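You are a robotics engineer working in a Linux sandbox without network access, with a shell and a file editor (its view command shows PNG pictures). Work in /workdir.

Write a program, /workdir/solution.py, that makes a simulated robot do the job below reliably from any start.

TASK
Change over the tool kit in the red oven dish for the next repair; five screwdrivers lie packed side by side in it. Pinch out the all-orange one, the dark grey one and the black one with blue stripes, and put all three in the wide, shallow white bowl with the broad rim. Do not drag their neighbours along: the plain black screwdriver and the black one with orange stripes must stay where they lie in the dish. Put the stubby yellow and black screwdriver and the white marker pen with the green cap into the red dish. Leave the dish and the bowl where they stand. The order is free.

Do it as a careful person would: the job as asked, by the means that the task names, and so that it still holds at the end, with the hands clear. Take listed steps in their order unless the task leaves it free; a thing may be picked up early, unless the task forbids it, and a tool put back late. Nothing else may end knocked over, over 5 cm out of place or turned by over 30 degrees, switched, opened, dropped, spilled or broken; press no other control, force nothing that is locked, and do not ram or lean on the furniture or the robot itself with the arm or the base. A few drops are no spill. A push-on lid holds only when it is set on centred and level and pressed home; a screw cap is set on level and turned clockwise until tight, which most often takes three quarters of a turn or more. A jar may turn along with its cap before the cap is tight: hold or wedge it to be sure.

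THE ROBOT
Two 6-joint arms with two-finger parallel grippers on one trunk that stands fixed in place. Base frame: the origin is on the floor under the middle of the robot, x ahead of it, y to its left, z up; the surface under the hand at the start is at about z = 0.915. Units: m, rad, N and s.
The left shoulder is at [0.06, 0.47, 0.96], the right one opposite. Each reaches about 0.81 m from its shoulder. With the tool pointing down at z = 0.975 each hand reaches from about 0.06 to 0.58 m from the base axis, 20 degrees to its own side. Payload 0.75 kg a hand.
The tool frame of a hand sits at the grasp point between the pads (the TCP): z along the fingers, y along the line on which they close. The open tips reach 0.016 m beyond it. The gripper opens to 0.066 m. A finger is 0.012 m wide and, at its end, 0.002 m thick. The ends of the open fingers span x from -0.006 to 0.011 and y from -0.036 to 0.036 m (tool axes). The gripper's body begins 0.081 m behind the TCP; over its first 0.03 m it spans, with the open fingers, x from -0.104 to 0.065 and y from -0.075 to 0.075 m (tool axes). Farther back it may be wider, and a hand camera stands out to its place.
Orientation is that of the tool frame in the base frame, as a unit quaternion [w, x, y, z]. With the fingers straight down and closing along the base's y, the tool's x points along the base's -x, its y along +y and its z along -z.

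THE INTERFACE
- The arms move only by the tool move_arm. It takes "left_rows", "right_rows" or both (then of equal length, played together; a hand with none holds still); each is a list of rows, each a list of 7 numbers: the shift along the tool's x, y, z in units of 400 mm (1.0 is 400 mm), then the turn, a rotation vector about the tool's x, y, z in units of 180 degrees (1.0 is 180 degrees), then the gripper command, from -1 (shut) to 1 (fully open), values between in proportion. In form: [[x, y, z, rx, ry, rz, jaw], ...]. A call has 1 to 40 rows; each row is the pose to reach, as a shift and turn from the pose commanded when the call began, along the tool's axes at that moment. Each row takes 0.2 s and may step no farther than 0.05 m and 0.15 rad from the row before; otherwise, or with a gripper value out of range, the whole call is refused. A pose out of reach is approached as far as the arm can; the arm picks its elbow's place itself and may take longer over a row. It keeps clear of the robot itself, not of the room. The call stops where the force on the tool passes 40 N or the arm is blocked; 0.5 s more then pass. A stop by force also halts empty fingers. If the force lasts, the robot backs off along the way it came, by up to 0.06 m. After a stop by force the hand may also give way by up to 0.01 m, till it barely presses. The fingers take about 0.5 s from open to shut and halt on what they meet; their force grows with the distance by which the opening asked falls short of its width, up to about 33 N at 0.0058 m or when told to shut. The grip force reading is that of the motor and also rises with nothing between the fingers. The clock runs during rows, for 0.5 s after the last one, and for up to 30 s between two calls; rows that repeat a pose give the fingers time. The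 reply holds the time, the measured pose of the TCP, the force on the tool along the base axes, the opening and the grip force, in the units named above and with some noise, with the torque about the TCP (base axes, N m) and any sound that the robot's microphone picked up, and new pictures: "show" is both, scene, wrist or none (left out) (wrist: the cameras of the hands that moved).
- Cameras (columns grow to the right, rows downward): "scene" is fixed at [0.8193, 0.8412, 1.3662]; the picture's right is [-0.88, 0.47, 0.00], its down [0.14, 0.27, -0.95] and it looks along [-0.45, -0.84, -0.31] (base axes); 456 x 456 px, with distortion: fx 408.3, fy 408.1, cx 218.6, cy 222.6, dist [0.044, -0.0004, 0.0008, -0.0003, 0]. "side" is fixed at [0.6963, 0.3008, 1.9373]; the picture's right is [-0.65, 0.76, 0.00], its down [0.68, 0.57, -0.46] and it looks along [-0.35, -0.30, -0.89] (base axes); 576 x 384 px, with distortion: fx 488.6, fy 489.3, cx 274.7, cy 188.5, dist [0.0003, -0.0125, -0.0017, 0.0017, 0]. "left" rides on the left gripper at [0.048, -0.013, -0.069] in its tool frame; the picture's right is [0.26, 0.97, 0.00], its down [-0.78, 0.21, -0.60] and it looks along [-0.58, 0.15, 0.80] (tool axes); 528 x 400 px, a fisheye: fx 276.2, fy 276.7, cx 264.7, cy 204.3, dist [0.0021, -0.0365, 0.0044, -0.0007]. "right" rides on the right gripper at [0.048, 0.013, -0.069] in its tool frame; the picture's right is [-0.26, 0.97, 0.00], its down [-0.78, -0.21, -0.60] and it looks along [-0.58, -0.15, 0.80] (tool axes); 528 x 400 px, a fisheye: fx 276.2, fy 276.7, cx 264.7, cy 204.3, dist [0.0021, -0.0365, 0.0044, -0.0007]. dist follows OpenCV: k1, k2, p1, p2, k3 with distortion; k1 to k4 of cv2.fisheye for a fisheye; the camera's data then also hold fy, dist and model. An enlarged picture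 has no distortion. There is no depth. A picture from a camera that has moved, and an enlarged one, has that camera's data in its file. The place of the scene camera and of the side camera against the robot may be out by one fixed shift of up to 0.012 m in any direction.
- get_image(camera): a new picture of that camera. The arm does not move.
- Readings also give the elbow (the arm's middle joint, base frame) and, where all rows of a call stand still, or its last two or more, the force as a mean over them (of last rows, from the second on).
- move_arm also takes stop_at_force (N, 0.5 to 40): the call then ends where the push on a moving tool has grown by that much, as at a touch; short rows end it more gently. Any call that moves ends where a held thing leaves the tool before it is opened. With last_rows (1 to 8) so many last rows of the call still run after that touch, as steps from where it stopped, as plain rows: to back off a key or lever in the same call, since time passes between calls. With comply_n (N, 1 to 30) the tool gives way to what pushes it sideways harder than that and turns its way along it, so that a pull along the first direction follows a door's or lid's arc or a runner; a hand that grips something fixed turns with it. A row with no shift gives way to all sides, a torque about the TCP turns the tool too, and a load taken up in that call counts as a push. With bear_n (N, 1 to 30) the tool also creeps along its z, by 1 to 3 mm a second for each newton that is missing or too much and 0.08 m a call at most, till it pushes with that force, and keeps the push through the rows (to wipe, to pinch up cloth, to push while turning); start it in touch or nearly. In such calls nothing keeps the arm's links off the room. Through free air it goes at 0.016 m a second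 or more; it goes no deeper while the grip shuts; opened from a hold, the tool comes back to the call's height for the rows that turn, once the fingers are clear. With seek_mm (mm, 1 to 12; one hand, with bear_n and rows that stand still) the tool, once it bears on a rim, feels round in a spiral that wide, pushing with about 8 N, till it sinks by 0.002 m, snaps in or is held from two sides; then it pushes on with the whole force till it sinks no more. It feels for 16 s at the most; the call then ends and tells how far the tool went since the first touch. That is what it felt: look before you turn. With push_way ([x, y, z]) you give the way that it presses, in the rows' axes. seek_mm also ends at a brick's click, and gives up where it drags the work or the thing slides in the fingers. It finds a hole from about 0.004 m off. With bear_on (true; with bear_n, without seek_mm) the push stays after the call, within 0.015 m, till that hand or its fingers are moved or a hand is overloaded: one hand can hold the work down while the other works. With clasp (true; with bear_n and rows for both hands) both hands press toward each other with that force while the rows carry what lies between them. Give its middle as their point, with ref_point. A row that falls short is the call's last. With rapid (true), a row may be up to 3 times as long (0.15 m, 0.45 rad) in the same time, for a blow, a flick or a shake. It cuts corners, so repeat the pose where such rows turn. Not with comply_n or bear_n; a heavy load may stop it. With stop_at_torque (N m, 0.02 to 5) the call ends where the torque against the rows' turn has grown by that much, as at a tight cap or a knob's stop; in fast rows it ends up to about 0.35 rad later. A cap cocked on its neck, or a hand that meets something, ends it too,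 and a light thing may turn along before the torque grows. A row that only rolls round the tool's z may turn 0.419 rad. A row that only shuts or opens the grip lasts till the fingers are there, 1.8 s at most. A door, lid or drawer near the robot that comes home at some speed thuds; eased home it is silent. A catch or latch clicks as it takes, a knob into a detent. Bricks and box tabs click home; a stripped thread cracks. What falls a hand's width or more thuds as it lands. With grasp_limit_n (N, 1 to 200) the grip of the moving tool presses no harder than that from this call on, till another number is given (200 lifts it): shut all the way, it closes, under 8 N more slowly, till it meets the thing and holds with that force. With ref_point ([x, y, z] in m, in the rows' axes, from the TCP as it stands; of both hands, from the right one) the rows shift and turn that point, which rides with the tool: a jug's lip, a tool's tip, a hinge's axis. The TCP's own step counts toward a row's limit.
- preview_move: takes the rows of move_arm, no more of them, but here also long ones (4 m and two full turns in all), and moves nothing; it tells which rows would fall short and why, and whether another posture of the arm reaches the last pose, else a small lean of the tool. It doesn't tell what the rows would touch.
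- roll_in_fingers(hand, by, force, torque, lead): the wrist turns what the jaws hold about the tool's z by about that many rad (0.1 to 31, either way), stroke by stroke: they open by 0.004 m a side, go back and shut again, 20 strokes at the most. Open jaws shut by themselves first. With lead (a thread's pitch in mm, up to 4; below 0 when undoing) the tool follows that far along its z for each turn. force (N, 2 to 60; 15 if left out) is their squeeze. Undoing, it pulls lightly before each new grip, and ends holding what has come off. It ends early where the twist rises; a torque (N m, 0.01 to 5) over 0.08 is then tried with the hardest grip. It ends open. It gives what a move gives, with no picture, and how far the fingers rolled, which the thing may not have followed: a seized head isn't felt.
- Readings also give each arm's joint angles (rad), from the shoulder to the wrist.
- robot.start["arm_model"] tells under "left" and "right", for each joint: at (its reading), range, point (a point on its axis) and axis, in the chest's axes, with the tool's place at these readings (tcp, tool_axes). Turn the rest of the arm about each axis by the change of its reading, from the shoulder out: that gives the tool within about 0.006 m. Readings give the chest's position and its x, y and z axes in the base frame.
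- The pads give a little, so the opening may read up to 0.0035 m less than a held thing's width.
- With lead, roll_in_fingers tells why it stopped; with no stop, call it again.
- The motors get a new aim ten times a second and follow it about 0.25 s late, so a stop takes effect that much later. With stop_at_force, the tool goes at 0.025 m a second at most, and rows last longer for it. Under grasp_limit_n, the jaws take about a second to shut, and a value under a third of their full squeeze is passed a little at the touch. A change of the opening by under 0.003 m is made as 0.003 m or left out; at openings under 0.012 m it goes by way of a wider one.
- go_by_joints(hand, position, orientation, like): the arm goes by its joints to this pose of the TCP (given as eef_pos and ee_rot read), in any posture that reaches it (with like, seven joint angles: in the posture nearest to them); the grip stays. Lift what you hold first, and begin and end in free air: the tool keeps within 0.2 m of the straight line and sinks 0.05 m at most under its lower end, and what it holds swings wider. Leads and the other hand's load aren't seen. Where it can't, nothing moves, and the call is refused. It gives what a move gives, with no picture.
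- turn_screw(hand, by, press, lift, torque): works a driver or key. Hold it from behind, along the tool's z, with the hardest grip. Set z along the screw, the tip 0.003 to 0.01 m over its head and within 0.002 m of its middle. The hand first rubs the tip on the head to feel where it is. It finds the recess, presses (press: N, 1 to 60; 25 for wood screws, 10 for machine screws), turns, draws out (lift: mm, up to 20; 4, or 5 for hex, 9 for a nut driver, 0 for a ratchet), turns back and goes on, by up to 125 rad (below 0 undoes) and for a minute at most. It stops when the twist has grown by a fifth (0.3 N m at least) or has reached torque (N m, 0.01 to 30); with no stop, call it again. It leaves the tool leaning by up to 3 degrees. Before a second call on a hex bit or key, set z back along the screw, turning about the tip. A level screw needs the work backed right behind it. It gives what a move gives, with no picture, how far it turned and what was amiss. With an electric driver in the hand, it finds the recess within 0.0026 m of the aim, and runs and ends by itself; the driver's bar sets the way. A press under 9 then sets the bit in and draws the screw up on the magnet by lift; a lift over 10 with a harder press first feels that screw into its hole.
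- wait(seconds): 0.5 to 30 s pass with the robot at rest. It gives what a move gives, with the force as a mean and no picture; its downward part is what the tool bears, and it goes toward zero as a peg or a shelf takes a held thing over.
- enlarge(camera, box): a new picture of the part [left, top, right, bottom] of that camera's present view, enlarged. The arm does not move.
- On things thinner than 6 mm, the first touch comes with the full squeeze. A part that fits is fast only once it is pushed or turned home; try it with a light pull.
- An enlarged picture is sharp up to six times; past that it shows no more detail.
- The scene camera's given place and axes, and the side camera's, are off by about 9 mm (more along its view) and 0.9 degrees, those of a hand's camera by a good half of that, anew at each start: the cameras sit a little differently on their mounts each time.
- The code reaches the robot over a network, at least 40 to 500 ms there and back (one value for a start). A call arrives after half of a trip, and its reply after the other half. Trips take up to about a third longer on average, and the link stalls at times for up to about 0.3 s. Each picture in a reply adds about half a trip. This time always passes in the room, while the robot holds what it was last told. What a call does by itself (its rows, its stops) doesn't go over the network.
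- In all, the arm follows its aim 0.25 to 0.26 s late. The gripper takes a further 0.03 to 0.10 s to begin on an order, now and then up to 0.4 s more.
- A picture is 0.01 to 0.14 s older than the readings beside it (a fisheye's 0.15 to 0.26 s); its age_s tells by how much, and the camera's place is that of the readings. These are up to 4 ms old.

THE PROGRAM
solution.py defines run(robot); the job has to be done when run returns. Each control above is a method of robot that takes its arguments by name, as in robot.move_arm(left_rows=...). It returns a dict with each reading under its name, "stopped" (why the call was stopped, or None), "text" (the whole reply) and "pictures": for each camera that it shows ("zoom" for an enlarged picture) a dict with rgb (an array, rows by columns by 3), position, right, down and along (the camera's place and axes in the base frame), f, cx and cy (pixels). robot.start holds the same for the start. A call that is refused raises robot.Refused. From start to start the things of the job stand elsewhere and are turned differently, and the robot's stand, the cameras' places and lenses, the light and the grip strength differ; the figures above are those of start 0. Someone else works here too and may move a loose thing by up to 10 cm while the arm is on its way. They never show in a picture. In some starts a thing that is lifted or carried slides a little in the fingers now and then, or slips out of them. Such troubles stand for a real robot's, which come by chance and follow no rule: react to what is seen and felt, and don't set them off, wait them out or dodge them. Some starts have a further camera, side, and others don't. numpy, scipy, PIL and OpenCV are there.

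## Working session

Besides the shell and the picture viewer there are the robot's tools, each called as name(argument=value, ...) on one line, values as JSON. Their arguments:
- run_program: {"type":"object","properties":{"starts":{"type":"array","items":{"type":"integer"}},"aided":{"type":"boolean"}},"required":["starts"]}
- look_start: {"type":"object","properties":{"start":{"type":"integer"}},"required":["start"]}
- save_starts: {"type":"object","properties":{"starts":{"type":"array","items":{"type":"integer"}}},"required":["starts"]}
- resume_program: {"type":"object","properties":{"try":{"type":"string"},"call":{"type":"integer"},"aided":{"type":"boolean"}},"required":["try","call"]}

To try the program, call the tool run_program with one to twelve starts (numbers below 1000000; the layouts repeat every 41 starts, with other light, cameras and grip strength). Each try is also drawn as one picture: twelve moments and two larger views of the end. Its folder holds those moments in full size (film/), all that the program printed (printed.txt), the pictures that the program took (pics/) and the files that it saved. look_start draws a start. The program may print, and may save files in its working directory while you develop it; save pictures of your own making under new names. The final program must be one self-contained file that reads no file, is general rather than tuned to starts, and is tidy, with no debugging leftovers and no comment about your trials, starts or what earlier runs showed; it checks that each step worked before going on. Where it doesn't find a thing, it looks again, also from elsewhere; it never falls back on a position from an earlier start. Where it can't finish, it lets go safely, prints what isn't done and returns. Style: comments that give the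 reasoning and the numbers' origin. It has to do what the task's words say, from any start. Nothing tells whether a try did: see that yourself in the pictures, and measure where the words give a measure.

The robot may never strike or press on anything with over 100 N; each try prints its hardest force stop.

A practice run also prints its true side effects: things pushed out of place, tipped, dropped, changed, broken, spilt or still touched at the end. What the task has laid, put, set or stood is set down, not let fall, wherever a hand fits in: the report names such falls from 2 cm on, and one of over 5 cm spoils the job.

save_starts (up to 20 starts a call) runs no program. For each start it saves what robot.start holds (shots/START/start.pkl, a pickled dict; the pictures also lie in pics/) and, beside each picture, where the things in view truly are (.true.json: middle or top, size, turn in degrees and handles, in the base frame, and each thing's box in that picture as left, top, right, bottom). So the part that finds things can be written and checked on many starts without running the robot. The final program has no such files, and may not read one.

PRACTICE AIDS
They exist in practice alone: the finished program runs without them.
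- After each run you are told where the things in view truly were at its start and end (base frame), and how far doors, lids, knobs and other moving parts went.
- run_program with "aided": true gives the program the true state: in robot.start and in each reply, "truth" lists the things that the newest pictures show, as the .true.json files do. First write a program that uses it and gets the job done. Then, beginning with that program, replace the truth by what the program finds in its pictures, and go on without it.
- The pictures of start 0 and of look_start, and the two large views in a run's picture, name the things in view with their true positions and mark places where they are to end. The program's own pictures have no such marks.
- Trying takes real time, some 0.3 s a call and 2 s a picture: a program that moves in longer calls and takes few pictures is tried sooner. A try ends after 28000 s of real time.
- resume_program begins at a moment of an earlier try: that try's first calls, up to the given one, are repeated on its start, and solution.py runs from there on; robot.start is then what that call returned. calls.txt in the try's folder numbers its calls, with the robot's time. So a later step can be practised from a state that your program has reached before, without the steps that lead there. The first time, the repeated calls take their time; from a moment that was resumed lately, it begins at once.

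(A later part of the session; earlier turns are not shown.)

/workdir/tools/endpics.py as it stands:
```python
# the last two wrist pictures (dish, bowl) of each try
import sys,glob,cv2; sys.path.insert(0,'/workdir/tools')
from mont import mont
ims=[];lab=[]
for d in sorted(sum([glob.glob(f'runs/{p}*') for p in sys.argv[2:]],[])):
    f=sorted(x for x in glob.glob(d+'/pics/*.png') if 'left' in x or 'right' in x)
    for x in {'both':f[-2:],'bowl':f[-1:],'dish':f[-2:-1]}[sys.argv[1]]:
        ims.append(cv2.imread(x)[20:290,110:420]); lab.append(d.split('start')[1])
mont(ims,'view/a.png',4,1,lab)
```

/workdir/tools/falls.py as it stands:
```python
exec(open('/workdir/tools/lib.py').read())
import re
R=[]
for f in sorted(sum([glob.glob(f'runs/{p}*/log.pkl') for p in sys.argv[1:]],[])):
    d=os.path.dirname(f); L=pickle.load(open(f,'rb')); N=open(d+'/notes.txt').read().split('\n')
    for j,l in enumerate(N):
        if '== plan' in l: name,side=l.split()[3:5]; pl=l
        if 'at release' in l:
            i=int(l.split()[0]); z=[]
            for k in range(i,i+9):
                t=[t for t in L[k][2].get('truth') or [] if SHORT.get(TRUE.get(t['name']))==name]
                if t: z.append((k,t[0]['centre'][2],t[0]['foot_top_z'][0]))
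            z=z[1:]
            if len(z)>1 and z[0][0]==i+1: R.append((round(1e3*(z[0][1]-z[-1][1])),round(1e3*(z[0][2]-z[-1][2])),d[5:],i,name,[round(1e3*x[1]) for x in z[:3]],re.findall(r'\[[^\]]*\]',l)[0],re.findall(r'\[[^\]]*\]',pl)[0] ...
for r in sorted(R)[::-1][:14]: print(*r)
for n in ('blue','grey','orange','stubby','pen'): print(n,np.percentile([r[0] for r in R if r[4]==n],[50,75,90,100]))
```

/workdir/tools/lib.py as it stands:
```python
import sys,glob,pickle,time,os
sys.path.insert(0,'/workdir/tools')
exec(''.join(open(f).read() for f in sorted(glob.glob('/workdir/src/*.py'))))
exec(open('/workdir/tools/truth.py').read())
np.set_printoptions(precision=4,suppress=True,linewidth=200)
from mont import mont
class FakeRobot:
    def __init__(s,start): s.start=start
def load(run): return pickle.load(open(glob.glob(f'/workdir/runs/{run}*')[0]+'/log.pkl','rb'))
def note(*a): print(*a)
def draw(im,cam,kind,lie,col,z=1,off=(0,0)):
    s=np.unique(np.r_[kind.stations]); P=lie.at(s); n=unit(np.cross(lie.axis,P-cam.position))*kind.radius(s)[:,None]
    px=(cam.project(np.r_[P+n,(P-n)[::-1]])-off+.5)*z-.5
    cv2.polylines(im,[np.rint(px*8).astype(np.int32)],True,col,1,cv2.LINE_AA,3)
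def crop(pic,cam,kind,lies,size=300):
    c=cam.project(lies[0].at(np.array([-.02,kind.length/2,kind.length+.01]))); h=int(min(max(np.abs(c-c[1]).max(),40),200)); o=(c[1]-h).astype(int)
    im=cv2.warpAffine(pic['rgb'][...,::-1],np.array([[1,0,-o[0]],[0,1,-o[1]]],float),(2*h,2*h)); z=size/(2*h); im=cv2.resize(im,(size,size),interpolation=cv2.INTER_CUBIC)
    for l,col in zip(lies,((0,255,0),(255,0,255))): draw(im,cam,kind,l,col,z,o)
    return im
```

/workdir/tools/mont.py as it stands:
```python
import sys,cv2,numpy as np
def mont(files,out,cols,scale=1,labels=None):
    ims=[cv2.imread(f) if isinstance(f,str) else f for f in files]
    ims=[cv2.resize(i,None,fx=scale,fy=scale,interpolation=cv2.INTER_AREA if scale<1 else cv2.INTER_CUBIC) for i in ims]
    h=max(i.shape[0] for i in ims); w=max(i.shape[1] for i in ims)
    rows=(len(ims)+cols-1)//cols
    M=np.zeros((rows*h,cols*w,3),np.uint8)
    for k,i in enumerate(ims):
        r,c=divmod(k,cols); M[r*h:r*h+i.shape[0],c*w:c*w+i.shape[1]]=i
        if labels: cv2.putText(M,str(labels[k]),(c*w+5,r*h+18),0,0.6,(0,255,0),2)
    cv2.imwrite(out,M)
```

run_program(starts=[2009,2011,2030,2033,2028,2039,2032,2014], aided=true)

```text
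start 2009: the program ran to its end; ended at 307 s after 157 calls; force stops 0; side effects: none; picture: runs/035_start2009/film.png
truly, at the start (base frame, m): grey cross-head screwdriver middle [0.432, -0.07, 0.936], turned -90.0 degrees; pasta bowl middle [0.67, -0.08, 0.937], turned -90.0 degrees; black and blue cross-head screwdriver middle [0.5, -0.08, 0.937], turned -90.0 degrees; orange flat screwdriver middle [0.397, -0.065, 0.935], turned -90.0 degrees; stubby screwdriver middle [0.589, -0.304, 0.931], turned 156.0 degrees; oven dish middle [0.43, -0.08, 0.945], turned -90.0 degrees; marker pen middle [0.357, 0.218, 0.924], turned 66.0 degrees; plain black flat screwdriver middle [0.362, -0.07, 0.936], turned -90.0 degrees; black and orange flat screwdriver middle [0.466, -0.078, 0.935], turned -90.0 degrees; multimeter dial middle [0.629, 0.22, 0.95], turned to -60.0 degrees (shut -60.0, open 60.0); red probe middle [0.639, 0.145, 0.921], turned -180.0 degrees
truly, at the end (base frame, m): grey cross-head screwdriver middle [0.644, -0.116, 0.951], turned -106.0 degrees; pasta bowl middle [0.671, -0.084, 0.937], turned -95.0 degrees; black and blue cross-head screwdriver middle [0.67, -0.136, 0.954], turned -106.0 degrees; orange flat screwdriver middle [0.625, -0.078, 0.959], turned -121.0 degrees; stubby screwdriver middle [0.409, -0.138, 0.935], turned -90.0 degrees; oven dish middle [0.431, -0.079, 0.945], turned -90.0 degrees; marker pen middle [0.393, -0.029, 0.93], turned -105.0 degrees; long cross-head screwdriver middle [0.578, 0.563, 0.928], turned -87.0 degrees
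truly, parts that move: multimeter dial turns from -60 (shut) to 60 (open) degrees: -60 at the start, -60 to -60 on the way, -60 at the end; centre right drawer slides from 0 (shut) to 420 (open) mm: 0 at the start, 0 to 0 on the way, 0 at the end; centre left drawer slides from 0 (shut) to 420 (open) mm: 0 at the start, 0 to 0 on the way, 0 at the end

start 2011: the program ran to its end; ended at 248 s after 127 calls; force stops 0; side effects: none; picture: runs/035_start2011/film.png
truly, at the start (base frame, m): grey cross-head screwdriver middle [0.382, -0.07, 0.936], turned -90.0 degrees; pasta bowl middle [0.63, -0.078, 0.937], turned 173.0 degrees; black and blue cross-head screwdriver middle [0.45, -0.08, 0.937], turned -90.0 degrees; orange flat screwdriver middle [0.347, -0.065, 0.935], turned -90.0 degrees; stubby screwdriver middle [0.625, -0.257, 0.931], turned 42.0 degrees; oven dish middle [0.38, -0.08, 0.945], turned -90.0 degrees; marker pen middle [0.399, 0.136, 0.924], turned 171.0 degrees; plain black flat screwdriver middle [0.312, -0.07, 0.936], turned -90.0 degrees; black and orange flat screwdriver middle [0.416, -0.078, 0.935], turned -90.0 degrees; multimeter dial middle [0.579, 0.22, 0.95], turned to -60.0 degrees (shut -60.0, open 60.0); red probe middle [0.589, 0.145, 0.921], turned -180.0 degrees; multimeter middle [0.6, 0.22, 0.93], turned -90.0 degrees; centre right drawer middle [0.437, -0.241, 0.752], slid to 0.0 (shut 0.0, open 0.42); centre left drawer middle [0.437, 0.182, 0.752], slid to 0.0 (shut 0.0, open 0.42)
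truly, at the end (base frame, m): grey cross-head screwdriver middle [0.583, -0.092, 0.952], turned 166.0 degrees; pasta bowl middle [0.629, -0.078, 0.937], turned 174.0 degrees; black and blue cross-head screwdriver middle [0.58, -0.057, 0.956], turned 164.0 degrees; orange flat screwdriver middle [0.602, -0.032, 0.951], turned 164.0 degrees; stubby screwdriver middle [0.341, -0.141, 0.935], turned -105.0 degrees; oven dish middle [0.38, -0.08, 0.945], turned -90.0 degrees; marker pen middle [0.355, -0.031, 0.93], turned 60.0 degrees; long cross-head screwdriver middle [0.528, 0.563, 0.928], turned -87.0 degrees; multimeter dial middle [0.579, 0.22, 0.95], turned to -60.0 degrees (shut -60.0, open 60.0); black probe middle [0.589, 0.295, 0.921], turned 180.0 degrees; probe thermometer middle [0.575, 0.555, 0.923], turned -90.0 degrees; multimeter middle [0.6, 0.22, 0.93], turned -90.0 degrees
truly, parts that move: multimeter dial turns from -60 (shut) to 60 (open) degrees: -60 at the start, -60 to -60 on the way, -60 at the end; centre right drawer slides from 0 (shut) to 420 (open) mm: 0 at the start, 0 to 0 on the way, 0 at the end; centre left drawer slides from 0 (shut) to 420 (open) mm: 0 at the start, 0 to 0 on the way, 0 at the end

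start 2030: the program ran to its end; ended at 232 s after 130 calls; force stops 0; side effects: none; picture: runs/035_start2030/film.png
truly, at the start (base frame, m): grey cross-head screwdriver middle [0.382, -0.02, 0.936], turned -90.0 degrees; pasta bowl middle [0.653, -0.031, 0.937], turned 174.0 degrees; black and blue cross-head screwdriver middle [0.45, -0.03, 0.937], turned -90.0 degrees; orange flat screwdriver middle [0.347, -0.015, 0.935], turned -90.0 degrees; stubby screwdriver middle [0.548, -0.257, 0.931], turned -33.0 degrees; oven dish middle [0.38, -0.03, 0.945], turned -90.0 degrees; marker pen middle [0.384, 0.269, 0.924], turned -28.0 degrees; plain black flat screwdriver middle [0.312, -0.02, 0.936], turned -90.0 degrees; black and orange flat screwdriver middle [0.416, -0.028, 0.935], turned -90.0 degrees; multimeter dial middle [0.579, 0.27, 0.95], turned to -60.0 degrees (shut -60.0, open 60.0); red probe middle [0.589, 0.195, 0.921], turned -180.0 degrees; multimeter middle [0.6, 0.27, 0.93], turned -90.0 degrees; centre right drawer middle [0.437, -0.191, 0.752], slid to 0.0 (shut 0.0, open 0.42)
truly, at the end (base frame, m): grey cross-head screwdriver middle [0.614, -0.046, 0.951], turned -177.0 degrees; pasta bowl middle [0.653, -0.031, 0.937], turned 174.0 degrees; black and blue cross-head screwdriver middle [0.601, -0.017, 0.954], turned -177.0 degrees; orange flat screwdriver middle [0.624, -0.072, 0.953], turned -176.0 degrees; stubby screwdriver middle [0.358, -0.093, 0.935], turned -90.0 degrees; oven dish middle [0.38, -0.03, 0.945], turned -90.0 degrees; marker pen middle [0.342, 0.018, 0.93], turned 75.0 degrees; multimeter dial middle [0.579, 0.27, 0.95], turned to -60.0 degrees (shut -60.0, open 60.0); black probe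 middle [0.589, 0.345, 0.921], turned 180.0 degrees; long cross-head screwdriver middle [0.528, 0.613, 0.928], turned -87.0 degrees; multimeter middle [0.6, 0.27, 0.93], turned -90.0 degrees; probe thermometer middle [0.575, 0.605, 0.923], turned -90.0 degrees
truly, parts that move: multimeter dial turns from -60 (shut) to 60 (open) degrees: -60 at the start, -60 to -60 on the way, -60 at the end; centre right drawer slides from 0 (shut) to 420 (open) mm: 0 at the start, 0 to 0 on the way, 0 at the end

start 2033: the program ran to its end; ended at 265 s after 150 calls; force stops 0; side effects: none; picture: runs/035_start2033/film.png
truly, at the start (base frame, m): grey cross-head screwdriver middle [0.382, -0.02, 0.936], turned -90.0 degrees; pasta bowl middle [0.62, -0.03, 0.937], turned -90.0 degrees; black and blue cross-head screwdriver middle [0.45, -0.03, 0.937], turned -90.0 degrees; orange flat screwdriver middle [0.347, -0.015, 0.935], turned -90.0 degrees; stubby screwdriver middle [0.658, -0.196, 0.931], turned 27.0 degrees; oven dish middle [0.38, -0.03, 0.945], turned -90.0 degrees; marker pen middle [0.295, 0.272, 0.924], turned 130.0 degrees; plain black flat screwdriver middle [0.312, -0.02, 0.936], turned -90.0 degrees; black and orange flat screwdriver middle [0.416, -0.028, 0.935], turned -90.0 degrees; multimeter dial middle [0.579, 0.27, 0.95], turned to -60.0 degrees (shut -60.0, open 60.0); red probe middle [0.589, 0.195, 0.921], turned -180.0 degrees; multimeter middle [0.6, 0.27, 0.93], turned -90.0 degrees; centre right drawer middle [0.437, -0.191, 0.752], slid to 0.0 (shut 0.0, open 0.42)
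truly, at the end (base frame, m): grey cross-head screwdriver middle [0.574, -0.051, 0.952], turned -130.0 degrees; pasta bowl middle [0.62, -0.032, 0.937], turned -91.0 degrees; black and blue cross-head screwdriver middle [0.594, -0.076, 0.954], turned -129.0 degrees; orange flat screwdriver middle [0.624, -0.084, 0.951], turned -129.0 degrees; stubby screwdriver middle [0.362, -0.07, 0.935], turned 73.0 degrees; oven dish middle [0.38, -0.03, 0.945], turned -90.0 degrees; marker pen middle [0.354, 0.019, 0.93], turned 75.0 degrees; multimeter dial middle [0.579, 0.27, 0.95], turned to -60.0 degrees (shut -60.0, open 60.0); black probe middle [0.589, 0.345, 0.921], turned 180.0 degrees; long cross-head screwdriver middle [0.528, 0.613, 0.928], turned -87.0 degrees; multimeter middle [0.6, 0.27, 0.93], turned -90.0 degrees; probe thermometer middle [0.575, 0.605, 0.923], turned -90.0 degrees
truly, parts that move: multimeter dial turns from -60 (shut) to 60 (open) degrees: -60 at the start, -60 to -60 on the way, -60 at the end; centre right drawer slides from 0 (shut) to 420 (open) mm: 0 at the start, 0 to 0 on the way, 0 at the end; centre left drawer slides from 0 (shut) to 420 (open) mm: 0 at the start, 0 to 0 on the way, 0 at the end

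start 2028: the program ran to its end; ended at 282 s after 129 calls; force stops 0; side effects: none; picture: runs/035_start2028/film.png
truly, at the start (base frame, m): grey cross-head screwdriver middle [0.432, -0.07, 0.936], turned -90.0 degrees; pasta bowl middle [0.67, -0.08, 0.937], turned -90.0 degrees; black and blue cross-head screwdriver middle [0.5, -0.08, 0.937], turned -90.0 degrees; orange flat screwdriver middle [0.397, -0.065, 0.935], turned -90.0 degrees; stubby screwdriver middle [0.628, -0.323, 0.931], turned -132.0 degrees; oven dish middle [0.43, -0.08, 0.945], turned -90.0 degrees; marker pen middle [0.324, 0.241, 0.924], turned -173.0 degrees; plain black flat screwdriver middle [0.362, -0.07, 0.936], turned -90.0 degrees; black and orange flat screwdriver middle [0.466, -0.078, 0.935], turned -90.0 degrees; long cross-head screwdriver middle [0.578, 0.563, 0.928], turned -87.0 degrees; probe thermometer middle [0.625, 0.555, 0.923], turned -90.0 degrees
truly, at the end (base frame, m): grey cross-head screwdriver middle [0.65, -0.113, 0.951], turned -100.0 degrees; pasta bowl middle [0.67, -0.08, 0.937], turned -90.0 degrees; black and blue cross-head screwdriver middle [0.677, -0.138, 0.954], turned -100.0 degrees; orange flat screwdriver middle [0.626, -0.095, 0.955], turned -103.0 degrees; stubby screwdriver middle [0.406, -0.141, 0.935], turned -103.0 degrees; oven dish middle [0.43, -0.08, 0.945], turned -90.0 degrees; marker pen middle [0.391, -0.03, 0.93], turned -104.0 degrees; long cross-head screwdriver middle [0.578, 0.563, 0.928], turned -87.0 degrees
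truly, parts that move: centre right drawer slides from 0 (shut) to 420 (open) mm: 0 at the start, 0 to 0 on the way, 0 at the end; multimeter dial turns from -60 (shut) to 60 (open) degrees: -60 at the start, -60 to -60 on the way, -60 at the end; centre left drawer slides from 0 (shut) to 420 (open) mm: 0 at the start, 0 to 0 on the way, 0 at the end

start 2039: the program ran to its end; ended at 287 s after 132 calls; force stops 0; side effects: none; picture: runs/035_start2039/film.png
truly, at the start (base frame, m): grey cross-head screwdriver middle [0.382, 0.08, 0.936], turned -90.0 degrees; pasta bowl middle [0.653, 0.051, 0.937], turned 93.0 degrees; black and blue cross-head screwdriver middle [0.45, 0.07, 0.937], turned -90.0 degrees; orange flat screwdriver middle [0.347, 0.085, 0.935], turned -90.0 degrees; stubby screwdriver middle [0.576, -0.163, 0.931], turned -8.0 degrees; oven dish middle [0.38, 0.07, 0.945], turned -90.0 degrees; marker pen middle [0.288, 0.35, 0.924], turned 41.0 degrees; plain black flat screwdriver middle [0.312, 0.08, 0.936], turned -90.0 degrees; black and orange flat screwdriver middle [0.416, 0.072, 0.935], turned -90.0 degrees; beach towel middle [0.393, -0.698, 0.878], its own corners [[0.208, -0.113, 0.871], [0.209, -1.04, 0.552], [0.548, -1.206, 0.836], [0.865, -0.353, 0.918]], 70% lying open; multimeter dial middle [0.579, 0.37, 0.95], turned to -60.0 degrees (shut -60.0, open 60.0); red probe middle [0.589, 0.295, 0.921], turned -180.0 degrees; multimeter middle [0.6, 0.37, 0.93], turned -90.0 degrees
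truly, at the end (base frame, m): grey cross-head screwdriver middle [0.614, 0.065, 0.951], turned 179.0 degrees; pasta bowl middle [0.652, 0.051, 0.937], turned 93.0 degrees; black and blue cross-head screwdriver middle [0.598, 0.034, 0.954], turned 179.0 degrees; orange flat screwdriver middle [0.624, 0.091, 0.954], turned 177.0 degrees; stubby screwdriver middle [0.343, 0.03, 0.935], turned 106.0 degrees; oven dish middle [0.38, 0.07, 0.945], turned -90.0 degrees; marker pen middle [0.369, 0.126, 0.93], turned 105.0 degrees; multimeter dial middle [0.579, 0.37, 0.95], turned to -60.0 degrees (shut -60.0, open 60.0); plain black flat screwdriver middle [0.302, 0.08, 0.934], turned -90.0 degrees; multimeter middle [0.6, 0.37, 0.93], turned -90.0 degrees; black probe middle [0.589, 0.445, 0.921], turned 180.0 degrees; black and orange flat screwdriver middle [0.421, 0.072, 0.933], turned -82.0 degrees; beach towel middle [0.393, -0.698, 0.878], its own corners [[0.208, -0.113, 0.871], [0.209, -1.04, 0.552], [0.548, -1.206, 0.836], [0.865, -0.353, 0.918]], 70% lying open; red probe middle [0.589, 0.295, 0.921], turned -180.0 degrees
truly, parts that move: multimeter dial turns from -60 (shut) to 60 (open) degrees: -60 at the start, -60 to -60 on the way, -60 at the end

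start 2032: the program ran to its end; ended at 295 s after 141 calls; force stops 0; side effects: none; picture: runs/035_start2032/film.png
truly, at the start (base frame, m): grey cross-head screwdriver middle [0.432, -0.17, 0.936], turned -90.0 degrees; pasta bowl middle [0.701, -0.185, 0.937], turned -178.0 degrees; black and blue cross-head screwdriver middle [0.5, -0.18, 0.937], turned -90.0 degrees; orange flat screwdriver middle [0.397, -0.165, 0.935], turned -90.0 degrees; stubby screwdriver middle [0.64, -0.353, 0.931], turned -169.0 degrees; oven dish middle [0.43, -0.18, 0.945], turned -90.0 degrees; marker pen middle [0.422, 0.111, 0.924], turned -148.0 degrees; plain black flat screwdriver middle [0.362, -0.17, 0.936], turned -90.0 degrees; black and orange flat screwdriver middle [0.466, -0.178, 0.935], turned -90.0 degrees; long cross-head screwdriver middle [0.578, 0.463, 0.928], turned -87.0 degrees; probe thermometer middle [0.625, 0.455, 0.923], turned -90.0 degrees; outer right drawer middle [0.487, 0.505, 0.752], slid to 0.0 (shut 0.0, open 0.42); centre right drawer middle [0.487, -0.341, 0.752], slid to 0.0 (shut 0.0, open 0.42)
truly, at the end (base frame, m): grey cross-head screwdriver middle [0.659, -0.192, 0.951], turned 164.0 degrees; pasta bowl middle [0.701, -0.185, 0.937], turned -178.0 degrees; black and blue cross-head screwdriver middle [0.653, -0.159, 0.954], turned 164.0 degrees; orange flat screwdriver middle [0.666, -0.222, 0.956], turned 168.0 degrees; stubby screwdriver middle [0.422, -0.221, 0.935], turned 95.0 degrees; oven dish middle [0.43, -0.18, 0.945], turned -90.0 degrees; marker pen middle [0.436, -0.132, 0.929], turned -86.0 degrees; plain black flat screwdriver middle [0.37, -0.17, 0.934], turned -90.0 degrees; long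 cross-head screwdriver middle [0.578, 0.463, 0.928], turned -87.0 degrees; black and orange flat screwdriver middle [0.471, -0.178, 0.933], turned -90.0 degrees; probe thermometer middle [0.625, 0.455, 0.923], turned -90.0 degrees
truly, parts that move: outer right drawer slides from 0 (shut) to 420 (open) mm: 0 at the start, 0 to 0 on the way, 0 at the end; centre right drawer slides from 0 (shut) to 420 (open) mm: 0 at the start, 0 to 0 on the way, 0 at the end; multimeter dial turns from -60 (shut) to 60 (open) degrees: -60 at the start, -60 to -60 on the way, -60 at the end; centre left drawer slides from 0 (shut) to 420 (open) mm: 0 at the start, 0 to 0 on the way, 0 at the end

start 2014: the program ran to its end; ended at 217 s after 118 calls; force stops 0; side effects: none; picture: runs/035_start2014/film.png
truly, at the start (base frame, m): grey cross-head screwdriver middle [0.382, -0.02, 0.936], turned -90.0 degrees; pasta bowl middle [0.659, -0.043, 0.937], turned -177.0 degrees; black and blue cross-head screwdriver middle [0.45, -0.03, 0.937], turned -90.0 degrees; orange flat screwdriver middle [0.347, -0.015, 0.935], turned -90.0 degrees; stubby screwdriver middle [0.482, -0.251, 0.931], turned 179.0 degrees; oven dish middle [0.38, -0.03, 0.945], turned -90.0 degrees; marker pen middle [0.387, 0.29, 0.924], turned -164.0 degrees; plain black flat screwdriver middle [0.312, -0.02, 0.936], turned -90.0 degrees; black and orange flat screwdriver middle [0.416, -0.028, 0.935], turned -90.0 degrees; multimeter dial middle [0.579, 0.27, 0.95], turned to -60.0 degrees (shut -60.0, open 60.0); red probe middle [0.589, 0.195, 0.921], turned -180.0 degrees; multimeter middle [0.6, 0.27, 0.93], turned -90.0 degrees
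truly, at the end (base frame, m): grey cross-head screwdriver middle [0.613, -0.075, 0.953], turned -172.0 degrees; pasta bowl middle [0.653, -0.042, 0.937], turned -172.0 degrees; black and blue cross-head screwdriver middle [0.598, -0.048, 0.954], turned -170.0 degrees; orange flat screwdriver middle [0.609, -0.015, 0.95], turned -169.0 degrees; stubby screwdriver middle [0.335, -0.067, 0.935], turned 90.0 degrees; oven dish middle [0.38, -0.03, 0.945], turned -90.0 degrees; marker pen middle [0.356, 0.022, 0.93], turned 105.0 degrees; multimeter dial middle [0.579, 0.27, 0.95], turned to -60.0 degrees (shut -60.0, open 60.0); multimeter middle [0.6, 0.27, 0.93], turned -90.0 degrees; probe thermometer middle [0.575, 0.605, 0.923], turned -90.0 degrees; red probe middle [0.589, 0.195, 0.921], turned -180.0 degrees
truly, parts that move: multimeter dial turns from -60 (shut) to 60 (open) degrees: -60 at the start, -60 to -60 on the way, -60 at the end
```

```bash
cd /workdir; ls runs | tail -15; python tools/rep.py 035 2>&1 | cut -c1-220 | head -90; cat runs/035_*/printed.txt | head -30
```

```text
030_start412
031_start412
032_start219
032_start22
032_start229
032_start412
032_start418
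035_start2009
035_start2011
035_start2014
035_start2028
035_start2030
035_start2032
035_start2033
035_start2039
035_start2009 158 looks 36 <blue r14> 47:bowl[1 -1 2 -3] 48:bowl[0 -3 -2 -2] <grey r9> 66:inhand 1.718 [7.9 -0. -1.9] <orange r11> 88:inhand 0.000 [7.9 -0. -2.3] <stubby r1> <pen l2>
035_start2011 128 looks 25 <blue r4> 17:HELD[1 8 -4] <grey r1> <orange r9> 64:r[0 0 6] <stubby r1> <pen l6>
035_start2014 119 looks 25 <blue r11> 20:bowl[-2 2 2 4] 21:bowl[-4 0 -2 1] <grey r9> <orange r14> 57:inhand 0.000 [-18.2 0. 10.5] <stubby r0> <pen l1> 107:r[1 0 6]
035_start2028 130 looks 27 <blue r9> <grey r6> <orange r8> <stubby r2> <pen l2>
035_start2030 131 looks 27 <blue r21> 25:inhand -2.86 [-9.9 0. -2.3] <grey r9> 49:r[-1 2 5] <orange r9> <stubby r0> <pen l1>
035_start2032 142 looks 30 <blue r9> <grey r2> 40:inhand 1.718 [8.5 -0. 1.6] 43:r[0 3 6] <orange r5> <stubby r6> <pen r4> 102:!marker pen is not seen where it was. <pen l19>
035_start2033 151 looks 31 <blue r8> 13:!fingers missed the black screwdriver with bl <blue r8> 26:g[3 1 11] 29:!fingers missed the black screwdriver with bl <blue r9> <grey r9> <orange r14> <stubby r10> <pen l1>
035_start2039 133 looks 28 <blue l25> <grey l4> <orange l5> <stubby r2> <pen l1>
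```

```bash
cd /workdir; python tools/falls.py 035 2>&1 | tail -12 | cut -c1-200; python tools/endpics.py both 035
```

```text
9 11 035_start2009 93 orange [968, 962, 959] [0.5 0.3 4.1] [ 0.87 -0.   -0.5 ] g 11.4 r 15.1
9 2 035_start2033 71 grey [961, 952, 952] [ 1.5 -0.9  2.3] [ 0.91 -0.   -0.42] g 9.07 r 11.7
9 0 035_start2030 28 blue [963, 954, 954] [1.3 0.  3.3] [ 0.91 -0.   -0.42] g 20.5 r 14.7
8 7 035_start2039 70 orange [962, 957, 954] [-0.5 -0.8 -0.1] [ 0.97 -0.   -0.26] g 4.72 r 20.1
7 13 035_start2030 71 orange [960, 953, 953] [-0.6  2.5  3.3] [ 0.94 -0.   -0.34] g 9.31 r 18.8
7 10 035_start2014 60 orange [957, 950, 950] [-0.8 -0.4  0.2] [ 0.87 -0.   -0.5 ] g 14.3 r 15.7
7 7 035_start2028 70 orange [962, 956, 955] [1.8 1.5 1.2] [ 0.94 -0.   -0.34] g 7.89 r 16.1
blue [ 2.5   5.25 10.5  14.  ]
grey [ 9.5  10.25 11.3  12.  ]
orange [ 7.    8.25  9.6  11.  ]
stubby [2.   2.25 3.   3.  ]
pen [ 2.   4.5  9.  16. ]
```

View /workdir/view/a.png

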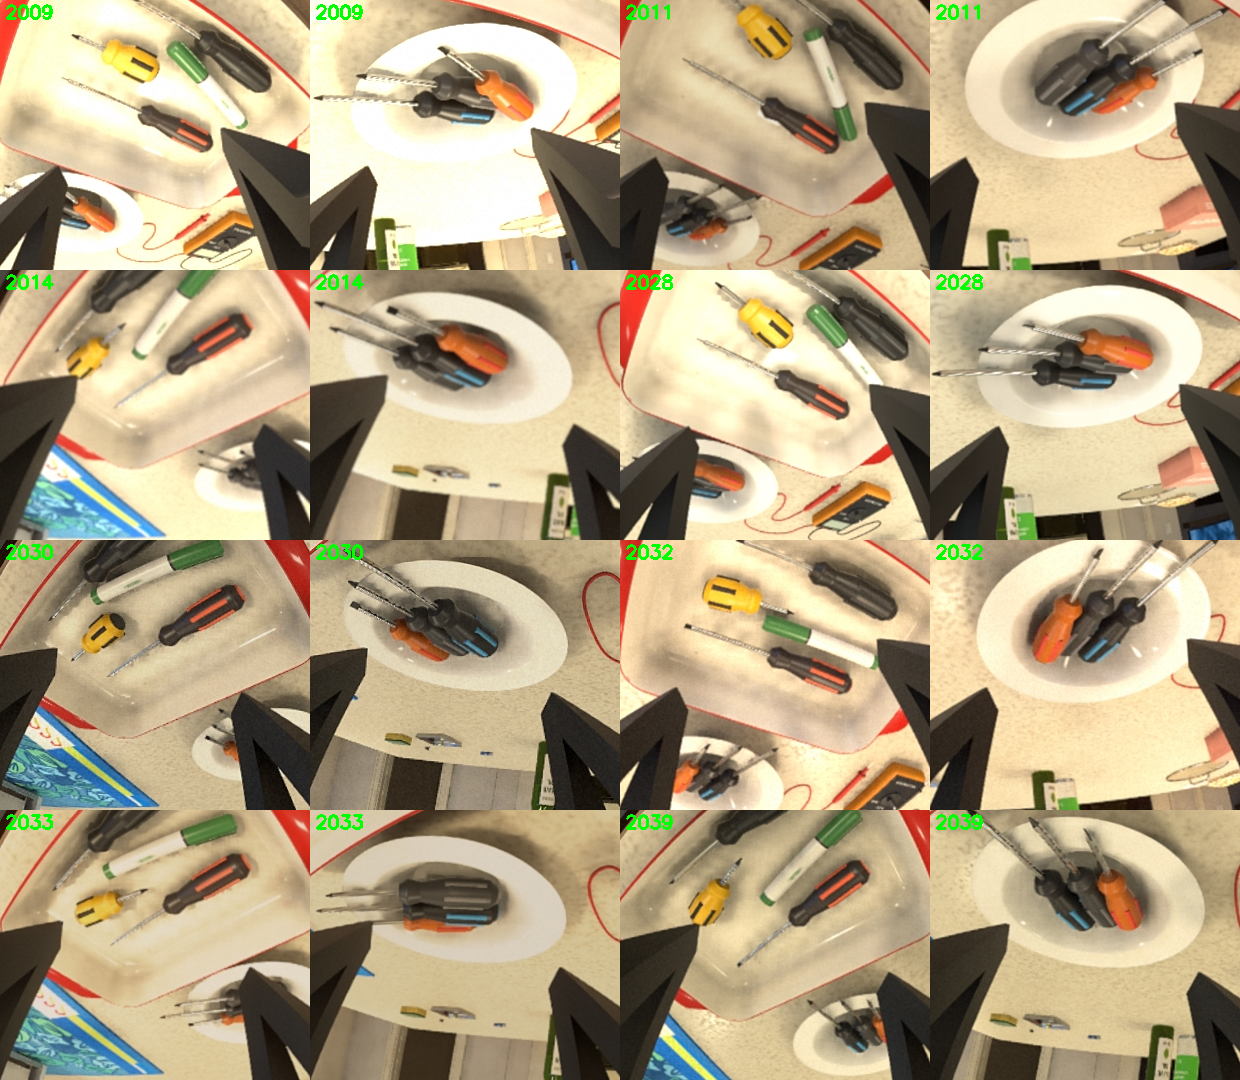

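```bash
cd /workdir; head -c 5000 runs/035_start2033/notes.txt; echo; cat tools/show.py | head -30
```

```text
  0 look l z=1.162 err=[ 7  7 -4 -3  4  6] lost=['grey', 'stubby', 'black', 'orange', 'blue', 'pen', 'strip'] rims 0.71 0.54 bowl[-1  1]
  0 seek l z=1.162 err=[ 7  7 -4 -3  4  6] lost=['grey', 'stubby', 'black', 'orange', 'blue', 'strip'] rims 0.71 0.54 bowl[-1  1] pen 0.82[-2 -1  0]
  0 look r z=1.161 err=[-19   7  16  -2   0   2] lost=['grey', 'stubby', 'black', 'orange', 'blue', 'strip'] rims 0.79 0.67 bowl[0 0]
  0 seek r z=1.161 err=[-19   7  16  -2   0   2] lost=['grey', 'stubby', 'black', 'orange', 'blue', 'strip'] rims 0.79 0.67 bowl[0 0]
  3 look r z=1.131 err=[-10  10   9  -5  -1   1] lost=['grey', 'stubby', 'black', 'orange', 'blue', 'strip'] rims 0.71 0.68 bowl[0 0]
  3 seek r z=1.131 err=[-10  10   9  -5  -1   1] lost=[] rims 0.71 0.68 bowl[0 0] blue 0.65[-4  1 -1] strip 0.57[ 0  2 -2] orange 0.49[-1  1 -1] grey 0.44[ 2  2 -2] black 0.42[ 0  0 -2] stubby 0.78[ 0  0 -2]
  3 == plan blue right 7.7974 [ 0.94 -0.   -0.34] [-0.105  0.     0.047] [ 0.1   0.33 -0.94] [ 0.92  0.18  1.1  -0.86]
  5 look r z=1.038 err=[-7  7 11 -5  1 -1] lost=[] rims 0.37 0.48 bowl[ 0 -1] blue 0.38[ 5  7 -2] strip 0.42[-2  0 -2] orange 0.48[-3 -1 -2] grey 0.23[-1 -1 -2] black 0.52[-2 -3 -2]
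  5 seek r z=1.038 err=[-7  7 11 -5  1 -1] lost=[] rims 0.37 0.48 bowl[ 0 -1] blue 0.38[ 5  7 -2] strip 0.42[-2  0 -2] orange 0.48[-3 -1 -2] grey 0.23[-1 -1 -2] black 0.52[-2 -3 -2]
  5 again True 13.3123 [ 6.7 -6.9 -1.1]
  8 look r z=0.980 err=[-7  7 10 -6  1 -1] lost=[] rims 0.14 0.29 bowl[ 0 -1]
  8 again False 12.7811 [ 0.2  0.1 -0. ]
 11 at grasp [-0.6 -0.4  2.3] F -2.2000
 12 shut 0.0000 0.0052 16.3000
 13 SETBACK the fingers missed the black screwdriver with blue stripes.
 17 look r z=1.126 err=[-9  9  8 -3  2  0] lost=[] rims 0.60 0.83 bowl[ 0 -1] blue 0.60[0 0 0] strip 0.55[ 1  1 -1] orange 0.41[0 1 0] grey 0.32[1 1 0] black 0.23[ 0 -1  0] stubby 0.79[-1  3 -2]
 17 == plan blue right 8.0211 [ 0.91 -0.   -0.42] [-0.101  0.     0.056] [ 0.07  0.41 -0.91] [ 1.01  0.29  1.03 -0.74]
 19 look r z=1.041 err=[-7  8 11 -5  3 -1] lost=[] rims 0.42 0.60 bowl[ 0 -1] blue 0.47[ 3  2 -1] strip 0.47[-2  0  0] orange 0.50[-1  0  0] grey 0.31[ 1 -1  0] black 0.45[ 0 -1  0]
 19 seek r z=1.041 err=[-7  8 11 -5  3 -1] lost=[] rims 0.42 0.60 bowl[ 0 -1] blue 0.47[ 3  2 -1] strip 0.47[-2  0  0] orange 0.50[-1  0  0] grey 0.31[ 1 -1  0] black 0.45[ 0 -1  0]
 19 again True 21.2035 [ 2.4 -2.9 -1.9]
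 22 look r z=0.973 err=[-6  8 11 -5  3  0] lost=[] rims 0.21 0.00 bowl[ 0 -1] blue 0.28[7 8 0] strip 0.30[-1  1  0] grey 0.32[-1 -1  0] black 0.22[3 5 0]
 22 again True 17.2539 [ 4.9 -4.5 -0.2]
 26 at grasp [ 2.7  0.7 10.6] F 17.0000
 28 shut 0.0000 0.0052 16.4000
 29 SETBACK the fingers missed the black screwdriver with blue stripes.
 33 look r z=1.130 err=[-8 10  9 -2  3 -1] lost=[] rims 0.59 0.85 bowl[ 1 -1] blue 0.59[2 0 0] strip 0.56[ 0  1 -1] orange 0.41[0 1 0] grey 0.30[2 0 0] stubby 0.79[-1  0 -2]
 33 == plan blue right 9.1024 [-0.91  0.   -0.42] [0.109 0.    0.056] [ 0.07  0.42 -0.91] [1.02 0.29 1.02 2.4 ]
 36 look r z=1.051 err=[-1  7 10 -4  1 -1] lost=['grey'] rims 0.56 0.15 bowl[ 0 -1] blue 0.56[ 2 -1  0] strip 0.65[ 0 -1 -1]
 36 seek r z=1.051 err=[-1  7 10 -4  1 -1] lost=['grey'] rims 0.56 0.15 bowl[ 0 -1] blue 0.56[ 2 -1  0] strip 0.65[ 0 -1 -1]
 36 again True 1.1163 [-1.7 -1.  -0.5]
 39 look r z=0.977 err=[-1  7  8 -4  1 -1] lost=[] rims 0.00 0.00 bowl[ 0 -1] blue 0.42[ 2  0 -2] strip 0.51[ 0  0 -2] orange 0.41[ 3 -1  0] grey 0.32[ 3 -1 -1] black 0.32[-1 -2  0]
 39 again True 17.1009 [ 0.5 -0.1 -2.7]
 41 at grasp [-1.3 -0.9  0.6] F -2.0000
 42 shut 0.0045 0.0052 20.8000
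 44 release 9.1918 [ 0.5762 -0.0865  0.9652] [ 0.44  0.15 -0.89] [ 0.52 -0.19  1.17  2.73]
 46 look r z=1.117 err=[-1 11  6 -3  2 -2] lost=[] rims 0.37 0.64 bowl[ 0 -2] strip 0.50[ 2 -1  0] orange 0.38[ 1 -1  0] grey 0.33[ 0 -1  0] black 0.39[ 1 -2  0] stubby 0.79[-2 -1 -2] HELD[1 0 0] slope 0 tilt 14
 46 inhand 0 -3.4377 [-2.7  0.   7.6]
 46 release 6.7104 [ 0.5753 -0.0873  0.9658] [ 0.46  0.2  -0.86] [ 0.66 -0.17  1.04  2.72]
 49 at release [ 0.7 -1.4  0.8] F 6.7000
 50 loosened 0.0051 2.6000
 56 look r z=1.077 err=[-4  8  6 -4  5 -2] lost=[] rims 0.26 0.93 bowl[-1 -2] blue 0.53[ 1 -2  1] stubby 0.79[-3  3 -2]
 56 seek r z=1.077 err=[-4  8  6 -4  5 -2] lost=[] rims 0.26 0.93 bowl[-1 -2] blue 0.59[-2  2 -2] stubby 0.79[-3  3 -2]
 56 == plan grey right 9.0758 [ 0.91 -0.   -0.42] [-0.097  0.     0.054] [-0.    0.43 -0.9 ] [ 1.27  0.36  0.96 -0.91]
 58 look r z=1.043 err=[-6  6 10 -4  1  0] lost=[] rims 0.45 0.40 bowl[-1 -1] blue 0.46[-2  2 -2] strip 0.58[0 0 2] orange 0.61[-1  0  0] grey 0.39[ 0  0 -1] black 0.36[-3 -1  0]
 58 seek r z=1.043 err=[-6  6 10 -4  1  0] lost=[] rims 0.45 0.40 bowl[-1 -1] blue 0.46[-2  2 -2] strip 0.58[0 0 2] orange 0.61[-1  0  0] grey 0.39[ 0  0 -1] black 0.36[-3 -1  0]
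 58 again True 8.2393 [ 0.2  0.3 -0.1]
 61 look r z=0.979 err=[-6  6 10 -4  1  0] lost=[] rims 0.18 0.00 bowl[-1 -1] strip 0.47[-2  1  0] grey 0.36[-2  2  0] black 0.29[-4 -1  0]

import sys,pickle; sys.path.insert(0,'tools')
from mont import mont
run=sys.argv[1]; L=pickle.load(open(f'runs/{run}/log.pkl','rb'))
ids=[int(x) for x in sys.argv[2].split(',')] if len(sys.argv)>2 and sys.argv[2]!='all' else [i for i,l in enumerate(L) if l[2].get('pictures')]
ims=[];lab=[]
for i in ids:
    for c,p in L[i][2]['pictures'].items():
        if i==0 and c!='right': continue
        ims.append(p['rgb'][...,::-1].copy()); lab.append(f'{i} {c}')
mont(ims,'view/a.png',int(sys.argv[3]) if len(sys.argv)>3 else 3,float(sys.argv[4]) if len(sys.argv)>4 else 1,lab)
```

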